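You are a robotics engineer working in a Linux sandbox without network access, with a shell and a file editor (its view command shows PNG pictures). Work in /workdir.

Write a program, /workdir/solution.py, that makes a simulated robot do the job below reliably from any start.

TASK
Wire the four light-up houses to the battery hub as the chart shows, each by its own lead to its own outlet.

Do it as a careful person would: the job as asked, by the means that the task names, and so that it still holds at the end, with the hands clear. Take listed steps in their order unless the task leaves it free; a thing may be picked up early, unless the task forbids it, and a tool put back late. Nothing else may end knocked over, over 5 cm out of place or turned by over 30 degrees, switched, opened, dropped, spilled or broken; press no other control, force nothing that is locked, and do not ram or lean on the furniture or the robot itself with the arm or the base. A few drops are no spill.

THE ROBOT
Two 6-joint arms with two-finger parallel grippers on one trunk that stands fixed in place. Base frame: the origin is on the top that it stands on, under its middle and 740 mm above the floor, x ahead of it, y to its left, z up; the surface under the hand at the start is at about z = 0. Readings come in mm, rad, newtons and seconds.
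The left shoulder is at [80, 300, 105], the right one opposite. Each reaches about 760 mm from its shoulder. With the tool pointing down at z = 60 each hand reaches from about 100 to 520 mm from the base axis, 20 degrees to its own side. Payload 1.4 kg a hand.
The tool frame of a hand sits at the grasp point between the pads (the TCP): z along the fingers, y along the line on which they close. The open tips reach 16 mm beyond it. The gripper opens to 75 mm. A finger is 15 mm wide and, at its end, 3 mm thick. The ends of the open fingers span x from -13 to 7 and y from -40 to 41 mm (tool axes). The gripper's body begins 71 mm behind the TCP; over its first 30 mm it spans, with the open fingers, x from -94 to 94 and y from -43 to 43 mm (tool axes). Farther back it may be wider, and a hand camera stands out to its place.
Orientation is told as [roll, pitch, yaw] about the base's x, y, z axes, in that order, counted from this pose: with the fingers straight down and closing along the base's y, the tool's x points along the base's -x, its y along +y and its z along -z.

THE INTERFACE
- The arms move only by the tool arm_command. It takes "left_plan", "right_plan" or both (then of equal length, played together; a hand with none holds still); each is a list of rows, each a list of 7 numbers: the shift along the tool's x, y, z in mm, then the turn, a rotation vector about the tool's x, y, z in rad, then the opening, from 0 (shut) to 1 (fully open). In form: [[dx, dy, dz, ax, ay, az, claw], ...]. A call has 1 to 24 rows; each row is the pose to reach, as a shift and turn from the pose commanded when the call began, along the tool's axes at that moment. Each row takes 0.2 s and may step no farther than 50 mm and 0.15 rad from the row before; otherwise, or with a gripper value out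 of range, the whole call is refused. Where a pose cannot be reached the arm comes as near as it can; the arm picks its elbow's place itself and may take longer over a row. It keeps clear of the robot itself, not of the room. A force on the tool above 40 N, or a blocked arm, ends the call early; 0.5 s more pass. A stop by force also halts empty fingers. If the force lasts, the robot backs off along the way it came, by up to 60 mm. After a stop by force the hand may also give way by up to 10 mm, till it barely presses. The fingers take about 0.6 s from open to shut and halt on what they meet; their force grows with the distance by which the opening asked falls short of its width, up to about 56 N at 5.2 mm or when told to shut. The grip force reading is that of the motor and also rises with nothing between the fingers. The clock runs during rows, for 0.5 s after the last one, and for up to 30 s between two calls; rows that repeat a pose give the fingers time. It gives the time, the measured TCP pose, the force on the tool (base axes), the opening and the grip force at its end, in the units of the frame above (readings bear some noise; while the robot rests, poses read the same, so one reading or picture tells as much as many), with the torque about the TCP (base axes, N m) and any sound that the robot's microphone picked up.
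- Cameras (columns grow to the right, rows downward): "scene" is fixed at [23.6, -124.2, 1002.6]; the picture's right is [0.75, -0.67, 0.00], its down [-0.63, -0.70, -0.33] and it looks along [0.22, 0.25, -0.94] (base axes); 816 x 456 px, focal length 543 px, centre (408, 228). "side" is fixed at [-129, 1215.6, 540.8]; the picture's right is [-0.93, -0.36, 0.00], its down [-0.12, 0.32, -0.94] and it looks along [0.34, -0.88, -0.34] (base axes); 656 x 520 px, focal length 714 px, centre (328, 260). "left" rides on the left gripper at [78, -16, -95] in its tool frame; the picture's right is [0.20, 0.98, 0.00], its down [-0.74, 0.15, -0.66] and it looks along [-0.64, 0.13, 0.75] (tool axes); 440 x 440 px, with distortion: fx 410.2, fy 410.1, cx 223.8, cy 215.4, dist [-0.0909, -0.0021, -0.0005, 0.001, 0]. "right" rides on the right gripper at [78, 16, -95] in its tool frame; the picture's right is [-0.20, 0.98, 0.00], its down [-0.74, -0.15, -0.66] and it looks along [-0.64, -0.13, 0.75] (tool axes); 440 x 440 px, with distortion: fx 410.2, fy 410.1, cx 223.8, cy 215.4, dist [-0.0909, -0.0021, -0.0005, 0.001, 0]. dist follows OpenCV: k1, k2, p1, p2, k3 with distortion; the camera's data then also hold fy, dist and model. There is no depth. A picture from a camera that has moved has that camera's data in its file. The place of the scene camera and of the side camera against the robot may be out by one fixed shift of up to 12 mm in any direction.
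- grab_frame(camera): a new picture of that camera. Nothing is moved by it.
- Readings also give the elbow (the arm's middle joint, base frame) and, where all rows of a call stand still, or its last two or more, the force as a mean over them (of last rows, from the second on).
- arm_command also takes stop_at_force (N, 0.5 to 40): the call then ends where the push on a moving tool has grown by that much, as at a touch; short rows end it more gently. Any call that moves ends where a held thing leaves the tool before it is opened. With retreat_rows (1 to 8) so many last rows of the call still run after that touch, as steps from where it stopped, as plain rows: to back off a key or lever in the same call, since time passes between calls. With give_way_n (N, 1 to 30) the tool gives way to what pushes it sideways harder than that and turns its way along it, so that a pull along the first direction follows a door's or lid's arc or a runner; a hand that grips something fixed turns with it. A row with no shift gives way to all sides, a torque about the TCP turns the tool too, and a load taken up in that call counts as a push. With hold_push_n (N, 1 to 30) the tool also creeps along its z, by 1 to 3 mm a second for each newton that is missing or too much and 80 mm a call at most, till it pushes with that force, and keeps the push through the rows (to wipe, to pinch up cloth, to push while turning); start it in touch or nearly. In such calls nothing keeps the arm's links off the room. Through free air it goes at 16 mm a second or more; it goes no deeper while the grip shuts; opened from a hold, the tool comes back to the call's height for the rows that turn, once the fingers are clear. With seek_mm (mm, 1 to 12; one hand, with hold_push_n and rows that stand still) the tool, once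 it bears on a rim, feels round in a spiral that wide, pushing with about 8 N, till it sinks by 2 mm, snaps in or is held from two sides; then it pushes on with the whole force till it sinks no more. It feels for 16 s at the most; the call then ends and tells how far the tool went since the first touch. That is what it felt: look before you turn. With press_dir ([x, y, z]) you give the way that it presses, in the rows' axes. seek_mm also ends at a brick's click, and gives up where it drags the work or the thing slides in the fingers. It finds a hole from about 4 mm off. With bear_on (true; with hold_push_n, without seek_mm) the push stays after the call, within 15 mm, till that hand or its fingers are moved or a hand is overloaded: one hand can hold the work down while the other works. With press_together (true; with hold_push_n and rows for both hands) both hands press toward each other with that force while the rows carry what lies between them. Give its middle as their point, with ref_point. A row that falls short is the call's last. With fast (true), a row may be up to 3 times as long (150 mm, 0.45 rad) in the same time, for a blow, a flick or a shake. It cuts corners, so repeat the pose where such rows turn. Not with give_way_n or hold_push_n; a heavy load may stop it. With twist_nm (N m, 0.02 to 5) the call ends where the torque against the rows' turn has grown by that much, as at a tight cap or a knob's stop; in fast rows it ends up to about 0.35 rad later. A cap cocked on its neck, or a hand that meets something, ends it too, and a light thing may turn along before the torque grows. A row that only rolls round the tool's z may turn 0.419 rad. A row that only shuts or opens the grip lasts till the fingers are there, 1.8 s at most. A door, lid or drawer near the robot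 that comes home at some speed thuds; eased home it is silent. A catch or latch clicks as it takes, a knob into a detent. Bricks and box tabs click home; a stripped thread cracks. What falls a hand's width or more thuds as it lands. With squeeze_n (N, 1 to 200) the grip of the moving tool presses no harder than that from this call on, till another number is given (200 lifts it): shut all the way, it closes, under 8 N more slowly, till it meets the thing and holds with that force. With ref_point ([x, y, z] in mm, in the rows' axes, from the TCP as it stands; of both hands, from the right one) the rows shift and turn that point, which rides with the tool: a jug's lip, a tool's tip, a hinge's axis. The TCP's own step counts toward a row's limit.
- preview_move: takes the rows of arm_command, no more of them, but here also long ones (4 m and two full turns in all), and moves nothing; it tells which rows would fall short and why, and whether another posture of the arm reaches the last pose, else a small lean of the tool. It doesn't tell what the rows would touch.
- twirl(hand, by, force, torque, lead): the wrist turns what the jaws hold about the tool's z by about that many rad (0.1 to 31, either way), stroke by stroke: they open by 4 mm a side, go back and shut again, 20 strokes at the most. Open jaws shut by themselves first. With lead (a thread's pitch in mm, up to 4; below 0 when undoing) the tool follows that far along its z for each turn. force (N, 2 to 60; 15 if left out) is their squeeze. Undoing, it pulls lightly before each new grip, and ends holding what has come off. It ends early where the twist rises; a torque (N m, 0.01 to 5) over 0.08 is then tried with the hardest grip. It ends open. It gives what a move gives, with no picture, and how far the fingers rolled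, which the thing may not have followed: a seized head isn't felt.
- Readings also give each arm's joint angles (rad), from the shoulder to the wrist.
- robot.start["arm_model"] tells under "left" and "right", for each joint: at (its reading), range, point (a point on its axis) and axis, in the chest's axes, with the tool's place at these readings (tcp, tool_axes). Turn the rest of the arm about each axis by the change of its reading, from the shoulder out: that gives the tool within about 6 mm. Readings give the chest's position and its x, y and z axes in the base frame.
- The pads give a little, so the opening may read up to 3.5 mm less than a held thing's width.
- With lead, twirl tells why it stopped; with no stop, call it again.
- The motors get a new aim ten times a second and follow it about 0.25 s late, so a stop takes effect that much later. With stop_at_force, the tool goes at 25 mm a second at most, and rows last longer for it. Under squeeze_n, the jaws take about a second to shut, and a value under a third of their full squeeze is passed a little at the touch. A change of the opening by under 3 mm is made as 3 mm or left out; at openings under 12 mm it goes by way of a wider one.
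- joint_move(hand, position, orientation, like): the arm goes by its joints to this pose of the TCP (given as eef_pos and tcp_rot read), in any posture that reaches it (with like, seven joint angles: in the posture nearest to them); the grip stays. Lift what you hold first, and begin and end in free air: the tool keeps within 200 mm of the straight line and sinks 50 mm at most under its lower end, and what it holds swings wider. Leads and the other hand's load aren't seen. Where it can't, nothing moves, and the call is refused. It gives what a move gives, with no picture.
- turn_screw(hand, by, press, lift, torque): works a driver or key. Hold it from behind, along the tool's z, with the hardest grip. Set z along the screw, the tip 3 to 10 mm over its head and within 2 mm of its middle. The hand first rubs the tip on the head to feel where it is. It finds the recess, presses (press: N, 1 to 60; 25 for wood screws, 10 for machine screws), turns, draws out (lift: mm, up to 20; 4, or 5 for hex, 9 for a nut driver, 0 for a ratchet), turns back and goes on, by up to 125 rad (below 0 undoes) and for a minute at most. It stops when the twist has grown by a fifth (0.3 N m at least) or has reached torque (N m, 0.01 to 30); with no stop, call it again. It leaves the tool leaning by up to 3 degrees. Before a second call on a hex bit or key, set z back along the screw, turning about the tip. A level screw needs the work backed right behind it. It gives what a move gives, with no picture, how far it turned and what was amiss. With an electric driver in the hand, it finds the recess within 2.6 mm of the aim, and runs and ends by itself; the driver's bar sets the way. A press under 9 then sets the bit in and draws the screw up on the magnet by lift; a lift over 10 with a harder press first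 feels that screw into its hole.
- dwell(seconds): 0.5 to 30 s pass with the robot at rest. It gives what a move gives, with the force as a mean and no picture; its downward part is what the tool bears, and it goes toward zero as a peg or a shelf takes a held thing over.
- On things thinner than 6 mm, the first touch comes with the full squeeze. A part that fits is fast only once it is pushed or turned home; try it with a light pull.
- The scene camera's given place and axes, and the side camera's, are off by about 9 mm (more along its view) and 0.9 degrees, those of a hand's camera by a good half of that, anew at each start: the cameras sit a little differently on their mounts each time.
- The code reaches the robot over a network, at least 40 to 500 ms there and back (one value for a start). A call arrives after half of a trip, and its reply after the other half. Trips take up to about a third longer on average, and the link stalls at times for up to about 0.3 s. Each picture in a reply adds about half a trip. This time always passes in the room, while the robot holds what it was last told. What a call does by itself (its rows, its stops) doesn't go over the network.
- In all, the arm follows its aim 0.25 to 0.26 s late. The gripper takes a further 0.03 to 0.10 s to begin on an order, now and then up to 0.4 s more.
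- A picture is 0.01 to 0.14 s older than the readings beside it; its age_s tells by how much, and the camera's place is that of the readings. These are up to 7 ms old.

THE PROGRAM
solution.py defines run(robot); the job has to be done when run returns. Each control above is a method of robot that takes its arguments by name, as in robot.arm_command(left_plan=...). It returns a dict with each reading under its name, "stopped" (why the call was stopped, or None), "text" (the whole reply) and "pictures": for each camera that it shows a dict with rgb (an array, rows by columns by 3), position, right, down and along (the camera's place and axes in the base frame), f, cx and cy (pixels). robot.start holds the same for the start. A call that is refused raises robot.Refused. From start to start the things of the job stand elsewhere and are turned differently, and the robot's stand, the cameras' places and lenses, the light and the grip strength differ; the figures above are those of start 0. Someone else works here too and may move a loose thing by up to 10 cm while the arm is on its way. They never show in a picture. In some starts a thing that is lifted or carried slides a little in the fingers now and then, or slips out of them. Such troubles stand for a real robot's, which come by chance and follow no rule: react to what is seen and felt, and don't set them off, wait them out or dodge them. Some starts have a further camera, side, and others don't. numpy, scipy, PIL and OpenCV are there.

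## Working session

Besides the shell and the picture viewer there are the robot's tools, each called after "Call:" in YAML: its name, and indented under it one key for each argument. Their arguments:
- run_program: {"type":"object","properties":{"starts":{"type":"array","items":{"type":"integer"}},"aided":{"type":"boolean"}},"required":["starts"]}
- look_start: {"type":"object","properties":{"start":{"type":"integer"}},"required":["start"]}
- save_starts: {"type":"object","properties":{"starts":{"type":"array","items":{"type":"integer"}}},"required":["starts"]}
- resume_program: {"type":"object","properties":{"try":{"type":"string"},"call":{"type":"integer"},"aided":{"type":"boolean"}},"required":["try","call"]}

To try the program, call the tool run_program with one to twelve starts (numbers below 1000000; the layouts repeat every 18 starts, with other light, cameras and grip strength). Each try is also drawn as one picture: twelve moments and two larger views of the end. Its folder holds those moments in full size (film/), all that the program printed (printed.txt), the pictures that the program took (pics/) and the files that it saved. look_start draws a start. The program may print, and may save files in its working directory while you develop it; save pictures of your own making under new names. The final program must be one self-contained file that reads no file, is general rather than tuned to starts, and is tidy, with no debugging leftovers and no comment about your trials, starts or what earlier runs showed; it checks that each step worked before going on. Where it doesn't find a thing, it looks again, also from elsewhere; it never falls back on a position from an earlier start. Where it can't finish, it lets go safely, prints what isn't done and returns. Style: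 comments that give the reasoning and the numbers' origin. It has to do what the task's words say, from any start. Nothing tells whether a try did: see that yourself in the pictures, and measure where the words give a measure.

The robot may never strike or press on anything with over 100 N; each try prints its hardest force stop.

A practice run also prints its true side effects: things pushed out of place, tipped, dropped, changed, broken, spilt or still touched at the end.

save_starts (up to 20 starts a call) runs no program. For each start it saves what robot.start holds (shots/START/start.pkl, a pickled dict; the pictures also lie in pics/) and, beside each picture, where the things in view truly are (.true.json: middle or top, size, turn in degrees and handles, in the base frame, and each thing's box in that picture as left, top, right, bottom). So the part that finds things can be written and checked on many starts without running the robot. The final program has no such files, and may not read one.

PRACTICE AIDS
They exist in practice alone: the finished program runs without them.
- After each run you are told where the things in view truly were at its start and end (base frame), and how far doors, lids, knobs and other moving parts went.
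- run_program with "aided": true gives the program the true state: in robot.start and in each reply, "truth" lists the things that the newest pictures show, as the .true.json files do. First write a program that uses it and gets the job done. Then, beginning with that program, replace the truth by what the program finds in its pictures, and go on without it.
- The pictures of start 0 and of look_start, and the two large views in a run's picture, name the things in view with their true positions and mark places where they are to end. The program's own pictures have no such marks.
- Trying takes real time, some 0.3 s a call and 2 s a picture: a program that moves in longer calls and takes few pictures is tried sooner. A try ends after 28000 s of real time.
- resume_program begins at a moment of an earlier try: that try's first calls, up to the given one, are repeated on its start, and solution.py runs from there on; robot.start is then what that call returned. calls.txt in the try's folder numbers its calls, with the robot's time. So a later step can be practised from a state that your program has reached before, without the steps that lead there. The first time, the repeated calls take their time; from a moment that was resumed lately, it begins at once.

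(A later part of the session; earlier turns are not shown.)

View /workdir/dev/t.png

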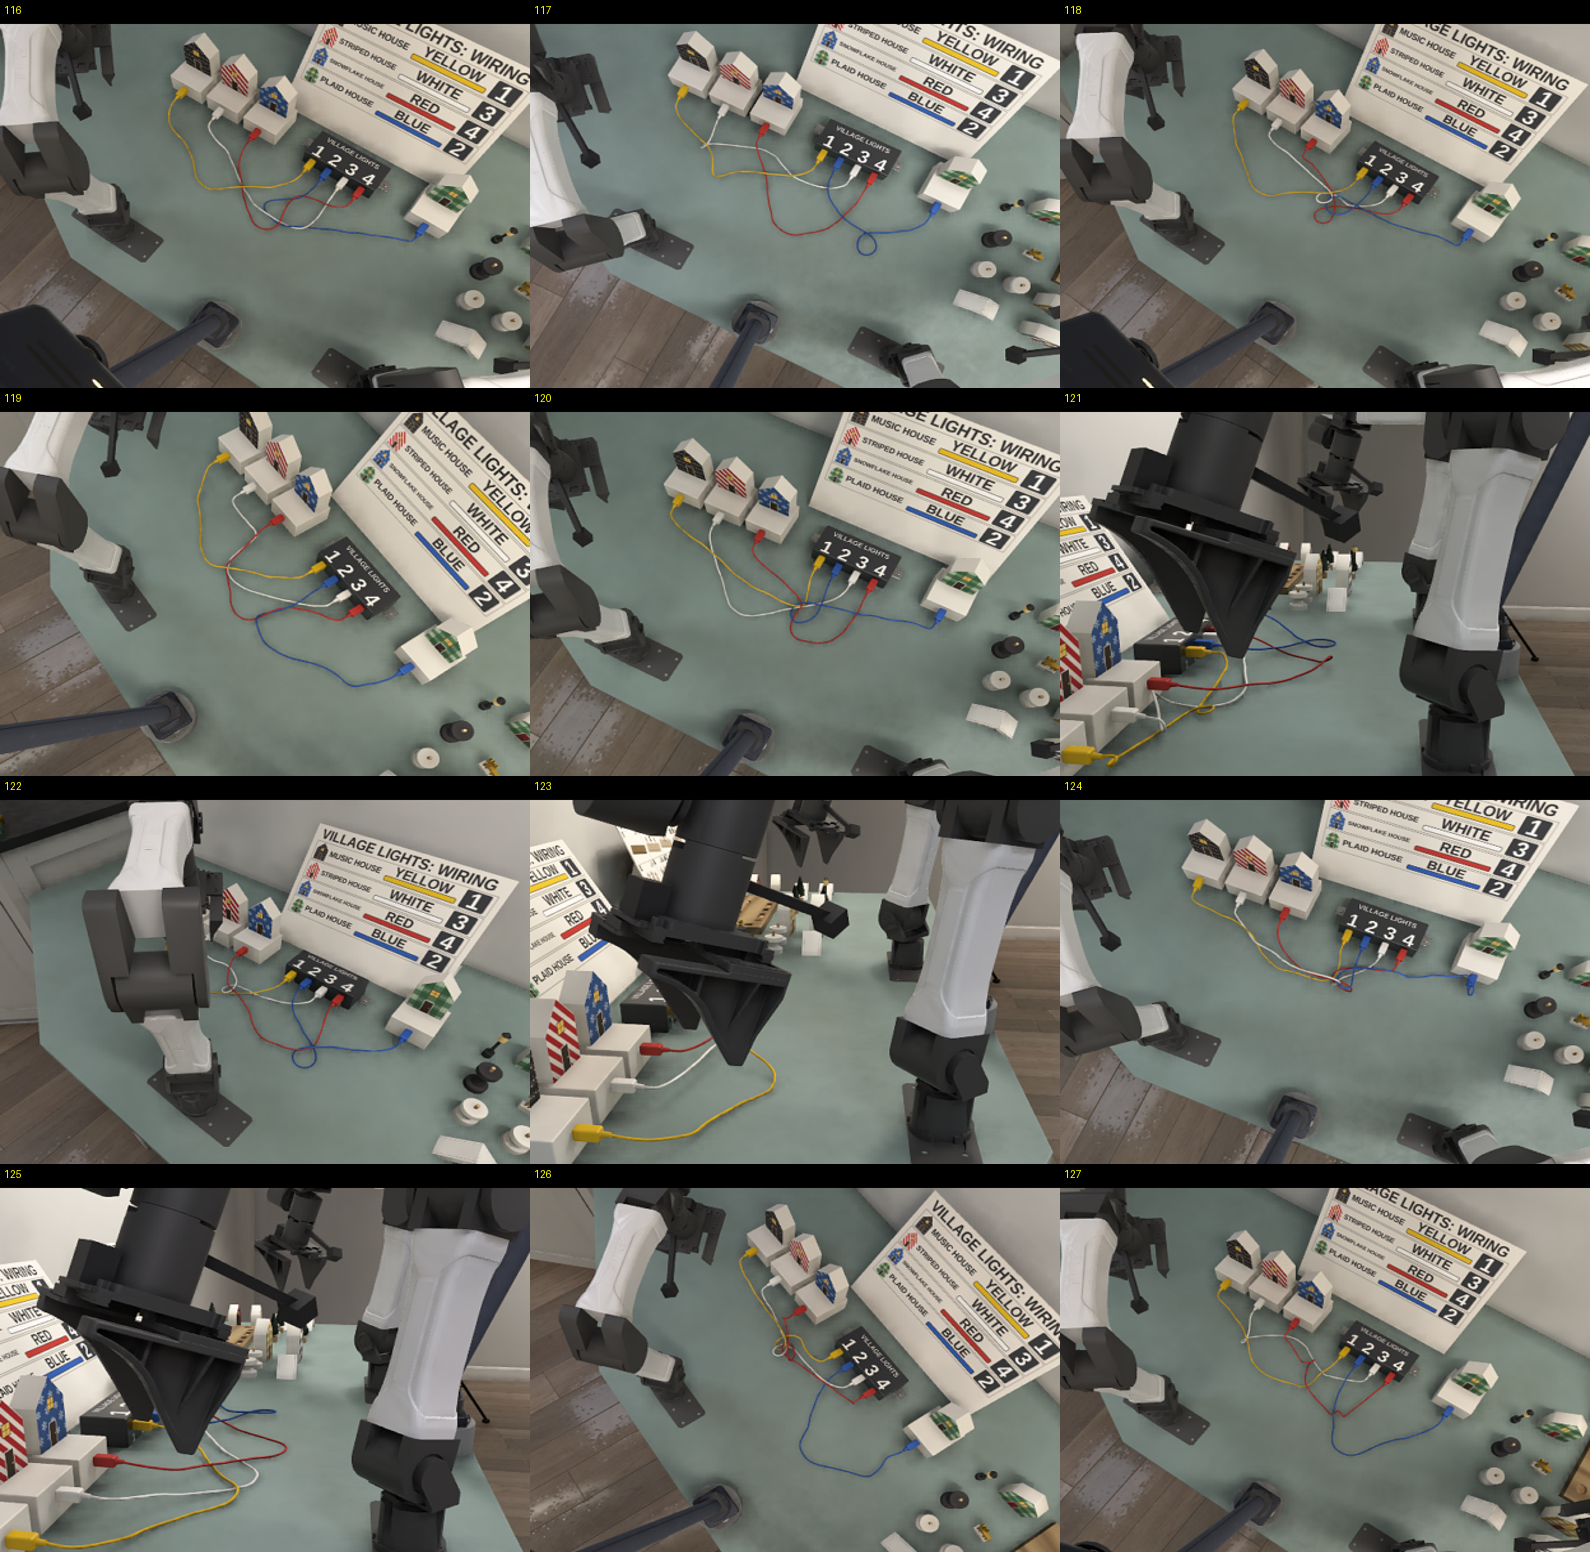

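```bash
cd /workdir && awk '/^# -+ finding/{f=1} /^# -+ what is known/{f=0} f' solution.py | head -520; grep -n "^# ---" solution.py
```

```text
# ---------------------------------------------------------------- finding things

COLOURS = ("red", "yellow", "blue", "white")


def find_camera(picture, mount, width):
    """Where a hand's camera truly sits on the tool, from the fingers' outline.
    It may be 20 mm off along its view and 15 mm (44 px) across."""
    view, stated, shape = View(picture), mount.inv(), finger_shape(width)
    view.pose = Pose()
    tries = []
    for depth in range(-24, 25, 4):
        pose = stated.moved(stated.p / norm(stated.p) * depth)
        score, shift = slide(view, shape, pose, 48)
        tries.append((score, pose.moved(np.r_[shift, 0] / view.scale(pose.p))))
    tries.sort(key=lambda t: -t[0])
    doubt = spread_of([4, 4, 8, 0.007, 0.007, 0.007])
    best = max((fit_shape(view, shape, stated, doubt, (8, 6, 4, 3, 2, 2), pose) for _, pose in tries[:3]),
               key=lambda fit: fit.support)
    return best.pose.inv() if best.support > 0.65 else None


def search(view, shape, guesses, turns=(-0.07, 0, 0.07)):
    """Fits of a shape from guesses that may be 50 px off across the view, a
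    tenth along it, and turned; one for each place, the best first."""
    tries = []
    for guess, nearer, turn in itertools.product(guesses, (-0.07, 0, 0.07), turns):
        pose = Pose(guess.p + nearer * (view.pose.p - guess.p), rot(Z * turn) @ guess.R)
        score, shift = slide(view, shape, pose, 50)
        tries.append((score, pose.moved(view.pose.R[:, :2] @ shift / view.scale(pose.p))))
    fits, begun = [], []
    for score, pose in sorted(tries, key=lambda t: -t[0]):
        spot = view.project(pose.p)
        if score > 0.15 and len(begun) < 9 and sum(norm(spot - other) < 25 for other in begun) < 3:
            begun.append(spot)
            fits.append(fit_shape(view, shape, pose, spread_of([20, 20, 20, 0.06, 0.06, 0.1]), (10, 8, 6, 4, 3, 2, 2)))
    fits.sort(key=lambda fit: -fit.support * min(fit.count, 150))
    return [fit for k, fit in enumerate(fits) if all(norm(fit.pose.p - f.pose.p) > 50 for f in fits[:k])]


def plug_score(view, colour, pose, shifts):
    """For each shift in pixels, how well the colour fills a plug at this pose:
    1 if it lies all inside the outline and along the cord, and nowhere round."""
    like, step = view.likeness(colour), 1.5 * view.scale(pose.p)
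    body, boot, _ = plug_shape(colour)(view, pose)
    points, normal = (np.concatenate([body[k], boot[k]]) for k in (0, 1))
    uv = view.project(pose.at(points))
    ends = view.project(pose.at(np.outer([-20, -24, -28, -32, 20, 24, 28, 32], X)))
    inside = np.vstack([uv - step * normal, np.repeat(ends[:4], 2, axis=0)]) + shifts[:, None]
    outside = np.vstack([uv + step * normal, np.repeat(ends[4:], 2, axis=0)]) + shifts[:, None]
    seen = sample(view.free, inside) * sample(view.free, outside)
    # What is hidden counts as a poor match.
    return (seen * (sample(like, inside) - sample(like, outside)) + 0.25 * (1 - seen)).mean(axis=1)


def cord_end(view, colour, pose):
    """From -1 to 1: how much more of the colour shows behind a plug at this pose,
    where its boot and cord belong, than ahead of it."""
    along = np.r_[-31:-16:2.0, 17:32:2.0]
    uv = view.project(pose.at(np.outer(along, X)))
    body = cv2.convexHull(view.project(pose.at(PLUG_BODY)).astype(np.float32))
    seen = np.array([cv2.pointPolygonTest(body, tuple(p), True) < -2 for p in uv.tolist()])
    if colour != "white":       # the nearer of pin and boot shows against the body too
        seen |= (abs(along) < PIN_TIP) & (along * pose.inv().at(view.pose.p)[0] > 0)
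    like = sample(view.likeness(colour), uv)
    return float(np.mean(seen * sample(view.free, uv) * np.sign(along) * (1 - 2 * like)))


def find_plugs(view, colour, known=()):
    """The plugs of this colour that lie on the table, as fits; known are poses to try as well."""
    mask = (view.likeness(colour) * view.free > 0.5).astype(np.uint8)
    thick = cv2.GaussianBlur(cv2.distanceTransform(cv2.morphologyEx(mask, cv2.MORPH_CLOSE, np.ones((3, 3))),
                                                   cv2.DIST_L2, 5), (0, 0), 1.5)
    rows, cols = np.nonzero((thick >= cv2.dilate(thick, np.ones((7, 7)))) & (thick > 3))
    grid = np.array(list(itertools.product(range(-6, 7, 2), repeat=2)), float)
    fits, tried = [], []
    for k in np.argsort(-thick[rows, cols]):
        uv = np.array([cols[k], rows[k]], float)
        place = view.on_level(uv, PLUG_HALF)
        scale = view.scale(place)
        # A cord is 1.8 mm thick from its middle, a plug 7.5 to 11.
        if (scale < 0.9 or not 3.5 < thick[rows[k], cols[k]] / scale < 14 or place[0] > 560
                or any(norm(place - other) < 12 for other in tried)):
            continue
        tried.append(place)
        tries = []
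        for heading in np.arange(24) * np.pi / 12:
            scores = plug_score(view, colour, level(place, heading), grid * scale)
            tries.append((scores.max(), level(view.on_level(uv + grid[scores.argmax()] * scale, PLUG_HALF), heading)))
        tries.sort(key=lambda t: -t[0])
        if tries[0][0] < 0.35:
            continue
        begins = [pose for _, pose in tries[:4]] + [pose for pose in known if norm(pose.p - place) < 25]
        best = max((fit_lying(view, colour, pose) for pose in begins), key=lambda fit: fit.rating)
        # The body is alike at both ends, so weigh the plug against its reverse.
        pair = [fit_plug(view, colour, best.pose @ level((0, 0, 0), turn)) for turn in (0, np.pi)]
        merits = [fit.rating + 0.3 * cord_end(view, colour, fit.pose) for fit in pair]
        best = pair[np.argmax(merits)]
        best.reverse, best.sureness = pair[np.argmin(merits)].pose, min(np.ptp(merits), 0.25)
        if best.rating > 0.5 and all(norm(best.pose.p - f.pose.p) > 12 for f in fits):
            fits.append(best)
    return fits


def fit_lying(view, colour, guess, roll=0.0, pitch=0.0):
    """A plug that lies on the table, or on a cord, about at this pose, rolled and pitched so far."""
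    scale = view.scale(guess.p)
    reach = max(3, round(2.5 * scale))
    flat = level([*guess.p[:2], PLUG_HALF + 3 * roll + 12 * pitch], guess.heading)
    tipped = Pose(R=rot(Y * pitch) @ rot(X * roll))
    doubt = spread_of([12, 12, 4, 0.05 + 0.25 * roll + 0.4 * pitch, 0.05 + 0.15 * pitch, 0.2], flat.R)
    fit = fit_shape(view, plug_shape(colour), flat @ tipped, doubt, (reach, reach, 3, 2, 2), guess @ tipped)
    if scale > 2:       # from close by, glossy faces show their true edges beyond the colour
        fit = fit_shape(view, plug_shape(colour, bounding), flat @ tipped, doubt, (3, 2, 2), fit.pose)
    fit.rating = (fit.support + plug_score(view, colour, fit.pose, np.zeros((1, 2)))[0]) / 2
    return fit


def unrolled(pose):
    """The pads will roll a plug square, so its roll does not count; nor does a pitch within the fits' error."""
    pitch = -np.arcsin(pose.R[2, 0])
    return level(pose.p, pose.heading) @ Pose(R=rot(Y * pitch * ramp(abs(pitch), 0.04, 0.1)))


def fit_plug(view, colour, guess):
    """Mostly a plug lies flat, but a twisted cord may hold it up on an edge, or nose down."""
    fit = fit_lying(view, colour, guess)
    if 0.35 < fit.rating < 0.9:
        tipped = max((fit_lying(view, colour, level(guess.p, guess.heading), roll, pitch)
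                      for roll, pitch in ((np.pi / 4, 0), (0, 0.5), (np.pi / 4, 0.5))), key=lambda f: f.rating)
        if tipped.rating > max(0.8, fit.rating + 0.08):
            tipped.pose = unrolled(tipped.pose)
            return tipped
    return fit


def crossings(view, colour, pose):
    """The places along a plug at which other leads' cords lie across its body."""
    def shown(y):
        uv = view.project(pose.at(along[:, None] * X + [0, y, PLUG_HALF + 1.5]))
        like = sum(sample(view.likeness(c), uv) for c in COLOURS if c != colour) * sample(view.free, uv)
        return along[(like > 0.6) & (abs(along) < PLUG_FRONT + abs(y))]

    along = np.arange(-24, 25, 1.0)
    over = shown(0)
    if len(over) < 2:       # a cord is 3.6 mm thick
        return along[:0]
    # Beside the plug, cords that lie farther off on the table show too.
    return np.r_[over, [x for y in (-10, 10) for x in shown(y) if abs(over - x).min() < 10]]


def own_lead_near(view, colour, pose):
    """Does more of its own lead lie across a plug's front half, or close by? The pin would scoop that up."""
    parts = [pose.at(part) for part in (PLUG_BODY, PLUG_BOOT, PLUG_PIN)]
    beside = view.hiding(parts, round(1.6 * view.scale(pose.p))).free
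    grid = np.array(list(itertools.product(range(-4, 33), range(-12, 13), [0])))
    return (sample(view.strands(colour) * beside, view.project(pose.at(grid))) > 0.7).sum() > 10      # mm2


def hanging_cords(view, colour, plug):
    """The other leads whose cords hang on the held plug. Such a cord hides the plug or
    the fingers' ends, while the cords on the table are hidden by them."""
    stub = np.vstack([circle(-X * 22, 2.2), circle(-X * 33, 2.2)])
    fingers = [view.tool.at(part) for part in finger_parts(14)]
    parts = [plug.at(part) for part in (PLUG_BODY, PLUG_BOOT, stub)] + fingers[:2]
    covered = cv2.erode(view.whole.free - view.whole.hiding(parts, 0).free, np.ones((5, 5)))
    beside = view.whole.hiding([np.vstack(parts + fingers)], 4).free

    def hangs(other):
        mask = cv2.morphologyEx(np.uint8(view.strands(other) > 0.7), cv2.MORPH_OPEN, np.ones((6, 6)))
        if other == "white":        # gloss looks white too, but does not run on beside the hand
            count, pieces = cv2.connectedComponents(mask)
            mask = np.isin(pieces, [k for k in range(1, count) if beside[pieces == k].sum() > 100])
        return (mask * covered).sum() > 50      # a cord is 12 px thick there; less may show past the outline

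    return {other for other in COLOURS if other != colour and hangs(other)}


CORD_Z, CORD_STEP = 3.0, 6.0


def on_cord(view, colour, pose, reach, swing):
    """The pose on a cord, x along it, that lies within reach mm beside this one and
    is turned by swing at most; and how plainly the cord shows there, from 0 to 1."""
    grid = np.meshgrid(np.arange(-reach, reach + 0.1, 0.8), np.arange(-swing, swing + 0.01, 0.1))
    aside, turn = (v.ravel() for v in grid)
    # Rows of probes along a cord that is 3.6 mm thick: three on it, two beside it.
    probes = np.arange(-7.5, 8, 1.5)[:, None] + 1j * np.array([0, -1.2, 1.2, -4.5, 4.5])
    probes = 1j * aside[:, None, None] + np.exp(1j * turn)[:, None, None] * probes
    uv = view.project(pose.at(np.stack([probes.real, probes.imag, 0 * probes.real], axis=-1)))
    scores = sample(view.strands(colour) * view.free, uv).mean(axis=1) @ [0.4, 0.3, 0.3, -0.4, -0.4]
    best = (scores - 0.02 * abs(aside) - 0.3 * abs(turn) * (swing < 3)).argmax()
    return pose @ level(Y * aside[best], turn[best]), float(scores[best])


def trace_cord(view, colour, start, swing=0.6):
    """Poses along a cord from this one on, and whether it goes on out of sight.
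    Where it hangs in the air, they lie where it shows against the table."""
    here, ahead = view.on_level(view.project(start.at([0 * X, X])), CORD_Z)
    pose, score = on_cord(view, colour, level(here, np.arctan2(*(ahead - here)[1::-1])), 12, swing)
    path, gap = [], 0
    # Other cords may hide it for some steps.
    while gap < 5 and len(path) < CORD_LENGTH / CORD_STEP:
        gap = 0 if score > 0.3 else gap + 1
        path.append(pose)
        pose = pose @ Pose(X * CORD_STEP)
        if view.scale(pose.p) < 1 or not view.sees(pose.at(box((0, -3, 0), (7, 3, 0)))).all():
            return path[:len(path) - gap], True
        found, score = on_cord(view, colour, pose, 2.4 + 0.8 * gap, 0.6)
        pose = found if score > 0.3 else pose
    return path[:len(path) - gap], False

# ---------------------------------------------------------------- the arms

class Trouble(Exception):
    """A step did not work; it may be tried again."""


def hand_pose(p, heading, tilt):
    """The fingers point down and, by tilt, ahead; the camera is behind them."""
    return Pose(p, rot(Z * heading) @ rot(-Y * tilt) @ TOOL_DOWN)


class Kinematics:
    """The six real joints of an arm (the model's third is a dummy)."""
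    USED = [0, 1, 3, 4, 5, 6]

    def __init__(self, start, side):
        model = start["arm_model"][side]
        chest = Pose(start["chest position"], Rotation.from_matrix(np.array(start["chest axes"]).T).as_matrix())
        self.home, self.range = (np.array(model[k])[self.USED] for k in ("at", "range"))
        self.points = chest.at(np.array(model["point"])[self.USED])
        self.axes = np.array(model["axis"])[self.USED] @ chest.R.T
        self.axes /= np.linalg.norm(self.axes, axis=1, keepdims=True)
        self.tool = chest @ Pose(model["tcp"], Rotation.from_matrix(np.array(model["tool_axes"]).T).as_matrix())
        self.base = self.points[0] * [1, 1, 0]
        self.range[0, 1] = 1.42     # swung farther inward, the arm meets the pole between the bases

    def corrected(self, errors):
        """The arm as it truly is, if its joints read short by the first six errors
        and it stands shifted by the last three."""
        true = copy.copy(self)
        true.home = self.home - errors[:6]
        true.points, true.tool = self.points + errors[6:], self.tool.moved(errors[6:])
        return true

    def bearing(self, point):
        return float(np.arctan2(point[1] - self.base[1], point[0] - self.base[0]))

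    def forward(self, q):
        """The tool's pose and its Jacobian."""
        link, points, axes = Pose(), [], []
        for point, axis, angle in zip(self.points, self.axes, q - self.home):
            points.append(link.at(point))
            axes.append(link.R @ axis)
            turn = rot(axis * angle)
            link = link @ Pose(point - turn @ point, turn)
        tool = link @ self.tool
        return tool, np.vstack([np.cross(axes, tool.p - np.array(points)).T, np.array(axes).T])

    def solve(self, goal, q=None):
        """Joint angles for a pose, and how far (rad) they keep from the joints'
        ends and from a stretched elbow; below 0 if it is out of reach."""
        if q is None:
            q = self.home.copy()
            q[0] += (self.bearing(goal.p) - self.bearing(self.tool.p)) * self.axes[0, 2]
            q[5] += wrap(np.arctan2(-goal.R[0, 1], goal.R[1, 1]) - self.bearing(goal.p)) * self.axes[5, 2]
        for _ in range(16):
            tool, jacobian = self.forward(q)
            miss = np.r_[(goal.p - tool.p) / 200, rotvec(goal.R @ tool.R.T)]
            if abs(miss).max() < 5e-5:
                # The elbow is straight at 0.24 rad.
                return q, min((q - self.range[:, 0]).min(), (self.range[:, 1] - q).min(), q[2] - 0.45)
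            jacobian[:3] /= 200
            step = np.linalg.solve(jacobian.T @ jacobian + 2e-4 * np.eye(6), jacobian.T @ miss)
            q = q + step * min(1, 0.4 / (abs(step).max() + 1e-9))
        return q, -1.0

    def homeward(self, point):
        """The level direction from a point to the middle of the arm's reach."""
        way = (self.base + X * 270 - point) * [1, 1, 0]
        return way / max(norm(way), 1)

    def eased(self, goal, q=None):
        """The goal, with the hand turned a little if that keeps the wrist's joints off their ends."""
        pose = goal
        for _ in range(8):
            q, room = self.solve(pose, q)
            if room > 0.04:
                return pose if norm(rotvec(pose.R @ goal.R.T)) < 0.5 else goal
            wrist = np.clip(q[3:], self.range[3:, 0] + 0.08, self.range[3:, 1] - 0.08)
            if (wrist == q[3:]).all():
                break
            pose = Pose(goal.p, self.forward(np.r_[q[:3], wrist])[0].R)
        return goal

    def route(self, start, q, goal, speed):
        """Joint angles row by row, easing in and out. The TCP goes straight; the
        hand turns as its joints would, so never through the roll's dead sector."""
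        end, room = self.solve(goal, q if norm(rotvec(goal.R @ start.R.T)) < 0.5 else None)
        if room < 0.02:
            raise Trouble("a pose is out of reach")
        # A radian counts as the 250 mm from the wrist to the fingertips.
        length = max(norm(goal.p - start.p), 250 * abs(end - q).max())
        count = int(np.ceil(max(1.5 * length / (0.2 * speed), 0.55 * length ** 0.5, 1)))
        route = [q]
        for share in (1 - np.cos(np.pi * np.arange(1, count + 1) / count)) / 2:
            between = q + share * (end - q)
            step, room = self.solve(Pose(start.toward(goal, share).p, self.forward(between)[0].R), between)
            if room < 0 and share > 0.2:
                raise Trouble("the way is out of reach")
            route.append(step if room >= 0 else between)
        return np.array(route)


class Arm:
    """Moves one arm. Its joints are springs with dry friction: each stops short
    of its aim, so the aim is led by that slack. Rows count from the pose last
    commanded, which a stop changes untold; so that pose is learnt from where the
    joints come to rest."""
    # Measured by turning each joint to and fro, and by pressing on a plinth.
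    SAG = np.array([0, -2, -2.4, -0.8, 0.6, 0.2]) / 1000
    SLACK = np.array([7.1, 15.7, 19, 15.2, 15.3, 14.4]) / 1000
    SCATTER = 0.0035
    STIFFNESS = np.array([80, 80, 80, 10, 10, 10]) * 1000.0     # N mm / rad

    def __init__(self, robot, side):
        self.robot, self.side = robot, side
        self.told = self.kin = Kinematics(robot.start, side)        # as it reads, and as it truly is
        self.take(robot.start)
        self.aim = self.read            # the pose last commanded
        self.doubt = self.SLACK ** 2    # the variance of its joint angles
        self.opening = 75.0             # the opening last commanded
        self.give = 14                  # how far a cord may hold the hand off its goal
        self.mount = self.read.inv() @ camera_pose(robot.start["pictures"][side])
        self.eye = find_camera(robot.start["pictures"][side], self.mount, self.width)

    @property
    def pose(self):
        return self.kin.forward(self.q)[0]

    def find_camera(self):
        self.eye = find_camera(self.robot.grab_frame(camera=self.side)["pictures"][self.side], self.mount, self.width)

    def take(self, reading):
        place, turn, joints, self.width = (reading[f"{self.side}_{name}"] for name in
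                                           ("eef_pos", "tcp_rot", "joint angles", "grip_width"))
        self.read = Pose(place, Rotation.from_euler("xyz", turn).as_matrix() @ TOOL_DOWN)
        self.q = self.told.solve(self.read, np.array(joints)[self.told.USED])[0]

    def send(self, aims, **options):
        """One call. Gives why it ended early, if it did."""
        steps = [self.aim.inv() @ aim for aim in aims]
        plan = [[float(v) for v in (*s.p, *rotvec(s.R), self.opening / 75)] for s in steps]
        try:
            reading = self.robot.arm_command(**{f"{self.side}_plan": plan}, **options)
        except self.robot.Refused as refusal:
            raise Trouble(f"a move was refused: {refusal}") from None
        self.take(reading)
        self.aim = aims[-1]
        short = next((reading[k] for k in reading if k.startswith(f"{self.side} hand")), None)
        if reading["stopped"] or short:
            self.aim, self.doubt = self.read, (2 * self.SLACK) ** 2
        return reading["stopped"], short

    def play(self, aims, opening=None, **options):
        """Sends these aims as rows, with more between where a step is too long."""
        def steps(a, b):
            count = int(max(norm(b.p - a.p) / 48, norm(rotvec(b.R @ a.R.T)) / 0.14)) + 1
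            return [a.toward(b, (k + 1) / count) for k in range(count)]

        self.opening = self.opening if opening is None else opening
        rows = [row for a, b in zip([self.aim] + aims, aims) for row in steps(a, b)]
        for first in range(0, len(rows), 24):
            before = self.aim
            stopped, short = self.send(rows[first:first + 24], **options)
            if short:       # at the edge of what the robot allows, the next small move would fall short too
                self.send(steps(self.aim, before)[:1] * 3)
            if stopped or short:
                raise Trouble(f"the {self.side} arm was held up: {stopped or short}")

    def fingers(self, opening, **options):
        self.play([self.aim] * 5, opening, **options)

    def slack(self, q):
        """The shoulder's friction grows with its load, as the arm leans out."""
        return self.SLACK + [0, 0.019 * (q[1] + 0.08), 0, 0, 0, 0]

    def lead(self, q, turn):
        """How far ahead to aim each joint for this turn; a joint that is to stay
        is aimed at the middle of its slack, where it does not creep."""
        way = np.sign(turn) * (abs(turn) > 0.0008)
        return self.SAG + way * self.slack(q) * (0.87 + 0.15 * ramp(abs(turn), 0, 0.02))

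    def move(self, goal, speed=200, opening=None, learn=True):
        """Takes the hand to a true pose. learn is for free air: a touch would falsify what is learnt."""
        route = self.kin.route(self.pose, self.q, goal, speed)
        turns = [route[min(k + 2, len(route) - 1)] - route[max(k - 3, 0)] for k in range(1, len(route))]
        if norm(route[-1] - route[0]) < 0.15:
            turns = [route[-1] - route[0]] * len(turns)
        low, high = self.kin.range.T
        aims = [np.clip(q + self.lead(q, turn), low + 0.01, high - 0.01) for q, turn in zip(route[1:], turns)]
        self.play([self.told.forward(q)[0] for q in aims + aims[-1:]], opening)
        if learn:
            # A Kalman step for each joint; one that was to stay may rest anywhere in its slack.
            noise = np.where(abs(turns[-1]) > 0.0008, self.SCATTER, 0.6 * self.slack(self.q)) ** 2
            self.doubt = self.doubt + (self.SCATTER / 3) ** 2
            gain = self.doubt / (self.doubt + noise)
            self.aim = self.told.forward(aims[-1] + gain * (self.q + self.lead(self.q, turns[-1]) - aims[-1]))[0]
            self.doubt = (1 - gain) * self.doubt

    def carry(self, goal):
        """Goes in short legs, since a cord may have been caught with the plug: the wrist
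        then gives by 6 mm a newton, while a free hand arrives within 5 mm."""
        stops = [self.pose]
        for q in self.kin.route(self.pose, self.q, goal, 50):
            pose = self.kin.forward(q)[0]
            if norm(pose.p - stops[-1].p) > 45 and norm(goal.p - pose.p) > 15 and self.kin.solve(pose, q)[1] > 0.03:
                stops.append(pose)
        for last, stop in zip(stops, stops[1:] + [goal]):
            self.move(stop, learn=False)
            if norm(self.pose.p - stop.p) > self.give:
                self.move(last, learn=False)
                raise Trouble(f"a cord holds the {self.side} hand back")

    def shift(self, by, speed, learn=True):
        """Moves the hand by so much; at the edge of its reach it also turns, or draws in."""
        inward = -rot(Z * self.kin.bearing(self.pose.p))[:, 0]
        goals = (self.kin.eased(self.pose.moved(by + way * far), self.q)
                 for way in (inward, self.kin.homeward(self.pose.p)) for far in (0, 10, 20, 35, 60))
        within_reach = (goal for goal in goals if self.kin.solve(goal, self.q)[1] > 0.03)
        self.move(next(within_reach, self.pose.moved(by)), speed, learn=learn)

    def bent(self, goal, force, point, since):
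        """The aim at which the soft joints, coming from the angles since, put the
        hand at the goal and press with this force at this point."""
        q = self.kin.solve(goal, self.q)[0]
        load = self.kin.forward(q)[1].T @ np.r_[force, np.cross(point - goal.p, force)]
        return self.told.forward(q + load / self.STIFFNESS + self.lead(q, q - since))[0]

    def look(self):
        """A picture from this hand; it also tells where the hand has crept to."""
        picture = self.robot.grab_frame(camera=self.side)["pictures"][self.side]
        self.read = camera_pose(picture) @ self.mount.inv()
        self.q = self.told.solve(self.read, self.q)[0]
        tool = self.pose
        whole = View(picture, tool @ self.eye)
        view = whole.hiding([tool.at(part) for part in finger_parts(self.width) + [FINGER_RAILS]], 2)
        view.arm, view.q, view.tool, view.whole = self, self.q, tool, whole
        return view

    def place(self, view):
        """Moves one of its views to where it is now thought to have been taken."""
        view.tool = self.kin.forward(view.q)[0]
        view.pose = view.whole.pose = view.tool @ self.eye


class Calibration:
    """The joints read off by fixed angles and each arm by a fixed shift, which adds
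    up to centimetres. Least squares finds these errors and the fixtures' places
    together: a fixture stands level, and in one place from wherever it is seen."""
    ARM_DOUBT = [0.02] * 3 + [0.06] * 3 + [9] * 3
    # What such errors leave unexplained in a sighting: the links' flex, the camera's mount.
    NOISE = spread_of([1.5] * 3 + [0.008] * 3)

    def __init__(self, arms):
        self.arms, self.fixtures, self.sightings = arms, [], []
        self.state = np.zeros(18)       # nine errors an arm, then x, y and heading of each fixture

    def learn(self, view, fixture, fit):
        if fixture not in self.fixtures:
            self.fixtures.append(fixture)
            self.state = np.r_[self.state, fit.pose.p[:2], fit.pose.heading]
        weight = np.linalg.inv(fit.spread + self.NOISE)
        self.sightings.append((view.arm, view.q, fixture, view.tool.inv() @ fit.pose, weight))
        prior = np.r_[np.tile(self.ARM_DOUBT, 2) ** -2.0, np.zeros(len(self.state) - 18)]
        self.apply()
        for _ in range(4):
            info, pull = np.diag(prior), -prior * self.state
            for arm, q, fixture, relative, weight in self.sightings:
                tool, jacobian = arm.kin.forward(q)
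                seen = tool @ relative
                miss = np.r_[fixture.pose.p - seen.p, rotvec(fixture.pose.R @ seen.R.T)]
                a, f = 9 * self.arms.index(arm), 18 + 3 * self.fixtures.index(fixture)
                gain = np.zeros((6, len(self.state)))
                gain[:, a:a + 6] = jacobian
                gain[:3, a:a + 9] += np.c_[np.cross(jacobian[3:].T, seen.p - tool.p).T, np.eye(3)]
                gain[[0, 1, 5], [f, f + 1, f + 2]] = -1
                weighted = gain.T @ weight / (1 + miss @ weight @ miss / 20)       # wild sightings count little
                info, pull = info + weighted @ gain, pull + weighted @ miss
            self.state = self.state + np.linalg.solve(info, pull)
            self.apply()

    def apply(self):
        for arm, errors in zip(self.arms, self.state[:18].reshape(2, 9)):
            arm.kin = arm.told.corrected(errors)
        for fixture, (x, y, heading) in zip(self.fixtures, self.state[18:].reshape(-1, 3)):
            fixture.pose = level([x, y, 0], heading)

29:# ---------------------------------------------------------------- geometry
92:# ---------------------------------------------------------------- pictures
205:# ---------------------------------------------------------------- fitting a shape to edges
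396:# ---------------------------------------------------------------- the things' shapes
587:# ---------------------------------------------------------------- finding things
799:# ---------------------------------------------------------------- the arms
1086:# ---------------------------------------------------------------- what is known of the table
1321:# ---------------------------------------------------------------- getting about
1431:# ---------------------------------------------------------------- the survey
1595:# ---------------------------------------------------------------- the wiring
```

```bash
cd /workdir && cat parts/g_survey.py | grep -v "^\s*log("; grep -n -i "trial\|\bstart [0-9]\|earlier run\|todo\|debug\|hack\|\bruns\b" solution.py
```

```text
# ---------------------------------------------------------------- the survey

def tones(view, points):
    """The colours at those of the points that are seen, as logs against the table."""
    uv = view.project(points[view.sees(points)])
    return np.stack([sample(m, uv) for m in (view.red, view.blue, view.light)], -1) if len(uv) else np.zeros((0, 3))


def note_fixtures(hands, room, view, place):
    """Looks for the hub and the houses round a place; true fits have a support
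    over 0.8, false ones under 0.5."""
    guesses = [Pose(place * [1, 1, 0] + Y * y) for y in (-80, -40, 0, 40, 80)]
    fits = [(fit, shape) for shape in (hub_shape, house_shape) for fit in search(view, shape, guesses, (-0.14, 0, 0.14))
            if fit.support > 0.7 and fit.count > 70 and fit.shares.get(0, 0) > 0.5]
    for fit, shape in fits:
        if shape is hub_shape:
            fixture = room.hub = room.hub or Fixture(shape)
        else:
            known = [h for h in room.houses if norm((h.pose.p - fit.pose.p) * [0.6, 1, 0]) < 45]
            fixture = known[0] if known else Fixture(shape)
            room.houses += [] if known else [fixture]
            fixture.front = np.vstack([fixture.front, tones(view, fit.pose.at(patch(X * FRONT_X, 0, 84, 30, 28, 15)))])
        fixture.weight = max(fixture.weight, fit.count * fit.support)
        hands.calibration.learn(view, fixture, fit)


def find_fixtures(hands, room):
    """Sweeps the far side of the table, first to the left, then to the right,
    and again along other lines until the hub and four houses are seen."""
    def complete():
        return room.hub is not None and len(room.houses) == 4

    def look(place, heading=0.0, arms=None):
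        view = hands.look_at(place, 245, (0.15, 0.3, 0.45), heading, above=0.12, arms=arms)
        if view:
            note_fixtures(hands, room, view, place)
            views.append(view)

    views = []
    # The hands can plug in up to x = 480 or so; a look takes in 100 mm to either side.
    for x, first in ((430, 300), (400, 250), (460, 250), (430, 275)):
        for ys in (range(first, 801, 100), range(first - 100, -701, -100)):
            for y in ys:
                if not complete() and min([abs(f.pose.p[1] - y) for f in room.fixtures] or [0]) < 260:
                    look(np.array([x, y, SOCKET_Z]))
    if not complete():
        raise Trouble("the hub and four houses were not all found")
    for fixture in room.fixtures:
        if fixture.weight < 130 or (fixture is not room.hub and len(fixture.front) < 120):
            look(fixture.pose.at(Z * SOCKET_Z))
    places = [f.pose.p[1] for f in room.fixtures]
    room.span = (min(places) - 115, max(places) + 115)
    # Each hand looks at the hub from two sides, which sets the joints' errors apart.
    for arm in sorted(hands.arms, key=lambda a: a is not hands.busy):
        for heading in (0, 0.8 * np.sign(arm.kin.bearing(room.hub.pose.p))):
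            look(room.hub.pose.at(Z * SOCKET_Z), heading, [arm])
    for view in views:
        view.arm.place(view)
        room.note(view)


def best_match(scores):
    """The column for each row, each used once, and its lead over the next best match."""
    totals = sorted((sum(scores[k, c] for k, c in enumerate(order)), order)
                    for order in itertools.permutations(range(4)))
    return totals[-1][1], totals[-1][0] - totals[-2][0]


def read_row(view, row, houses):
    """How well a row of the chart fits each house, each colour and each number;
    all zero where its field is hidden."""
    fields = CHART_ICON, CHART_NAME, np.multiply(CHART_BAR, [1, 1, 0.9, 0.4]), CHART_SQUARE     # inside the bar's rim
    icon, name, bar, square = (row.at(patch(0, *field, 9)) for field in fields)
    scores = np.zeros((3, 4))
    if view.sees(icon).mean() > 0.6 and view.sees(name).mean() > 0.3:
        # Against the table, the paper round the name is a little redder and lighter.
        tone = tones(view, icon).mean(axis=0) - np.median(tones(view, name), axis=0) + [0.15, -0.05, 0.5]
        scores[0] = [-np.sum(((tone - house.front.mean(axis=0)) * [2, 2, 1]) ** 2) for house in houses]
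    if view.sees(bar).mean() > 0.3:
        scores[1] = [sample(view.likeness(c), view.project(bar[view.sees(bar)])).mean() for c in COLOURS]
    if view.sees(square).all():
        scores[2] = [fit_shape(view, lambda v, p, lines=lines: [lines(v, p)], row, spread_of([0.7] * 3 + [0.01] * 3),
                               (2, 2)).support for lines in CHART_DIGITS.values()]
    return scores


def find_chart(view, guess):
    """The chart's pose in this view, if any, and whether all four rows show there. The rows are
    alike, so a fit may be off by one; it then has a row that is hidden or lies on no edges."""
    fits = search(view, chart_shape, [guess.moved(Y * y) for y in range(-160, 161, 80)])
    if not fits:
        return None, False
    fit = max((fit_shape(view, chart_shape, fits[0].pose @ Pose(k * CHART_ROWS[1]), spread_of([10] * 3 + [0.05] * 3))
               for k in (0, -1, 1)), key=lambda f: f.support * f.count)
    if fit.support < 0.8 or fit.count < 100:
        return None, False
    return fit.pose, all(fit.shares.get(k, 0) > 0.7 and view.sees(fit.pose.at(patch(row, *CHART_BAR, 9))).mean() > 0.4
                         for k, row in enumerate(CHART_ROWS))


def read_chart(hands, room):
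    """Reads which house takes which lead and which outlet, looking from more
    places until each of the three columns is beyond doubt."""
    chart = room.hub.pose @ Pose([210, -170, 90], rot(Y * 0.5))
    scores, readings = np.zeros((4, 3, 4)), []
    for along, turn in ((180, 0), (200, 0), (60, 0), (220, -0.3), (150, 0.3), (300, 0), (-50, 0), (220, 0.3)) * 2:
        view = hands.look_at(chart.at([0, along, 75]), 500, (0.7, 0.8, 0.6), room.hub.pose.heading, turn, 0.22, 0)
        found, whole = find_chart(view, chart) if view else (None, False)
        chart = found or chart
        if not whole:
            continue
        view = view.hiding([pose.at(box(low, high)) for house in room.houses for pose, low, high in house.blocks()], 3)
        scores += [read_row(view, chart @ Pose(row), room.houses) for row in CHART_ROWS]
        reading, leads = zip(*(best_match(scores[:, k]) for k in range(3)))
        # A wrong reading would spoil the whole job, so it has to stand a second look.
        if min(leads) > 0.3 and reading in readings[-1:]:
            for house, colour, number in zip(*reading):
                house, colour = room.houses[house], COLOURS[colour]
                room.sockets += [Socket(f"outlet {number + 1}", room.hub, outlet(number + 1), colour),
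                                 Socket("its house", house, Z * SOCKET_Z, colour)]
                print(f"{colour} lead: outlet {number + 1} to the house at y = {house.pose.p[1]:.0f}")
            return
        readings.append(reading)
    raise Trouble("the chart could not be read")


def hunt(hands, room, colour, looks, near=None, turn=0.0):
    """Looks over the table, first where this lead was last seen, until all its
    loose plugs are known or so many looks are used up."""
    spots = room.cells[(room.cells[:, :2] % 20 == 0).all(axis=1)] + Z * 4.5
    spots = spots[(room.before_row(spots) > 8) & (spots[:, 1] > room.span[0] - 40) & (spots[:, 1] < room.span[1] + 40)]
    middle = room.hub.pose.at([-150, 50, 0])
    while room.missing(colour) and len(spots) and looks:
        hints = [p.pose.p for p in room.loose(colour)] or [middle]
        cord = room.cells[room.cords[colour] > 0.6]
        apart = distances(spots[:, None], spots)
        worth = np.exp(-distances(spots, hints[0] if near is None else near) / 120)
        if len(cord) and near is None:
            worth += 0.5 * np.exp(-distances(spots[:, None], cord).min(axis=1) / 60)
        best = ((apart < 70) @ worth).argmax() if near is None else worth.argmax()
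        view = hands.look_at(spots[best], turn=turn)
        done, near = apart[best] < 30, None
        if view:
            room.note(view)
            done |= room.plain(view, spots)
            looks -= 1
        spots = spots[~done]


def follow_cord(hands, room, colour, start, length, swing=0.6):
    """Poses along a cord from this one on, look by look, up to its end or this length."""
    path, goes_on = [start], True
    for look in range(8):
        view = goes_on and hands.look_at(path[-1].at(X * 30) * [1, 1, 0], 290, turn=0.4 * np.sin(2 * look))
        if not view:
            break
        room.note(view)
        more, goes_on = trace_cord(view, colour, path[-1], swing)
        onward = list(itertools.takewhile(lambda pose: room.before_row(pose.p) > 5, more))
        if onward:
            path, swing = path[:-1] + onward, 0.6
        goes_on = goes_on and len(onward) == len(more) and len(path) * CORD_STEP < length
    return path
267:    """The segments of a closed outline, light inside if it runs anticlockwise
```

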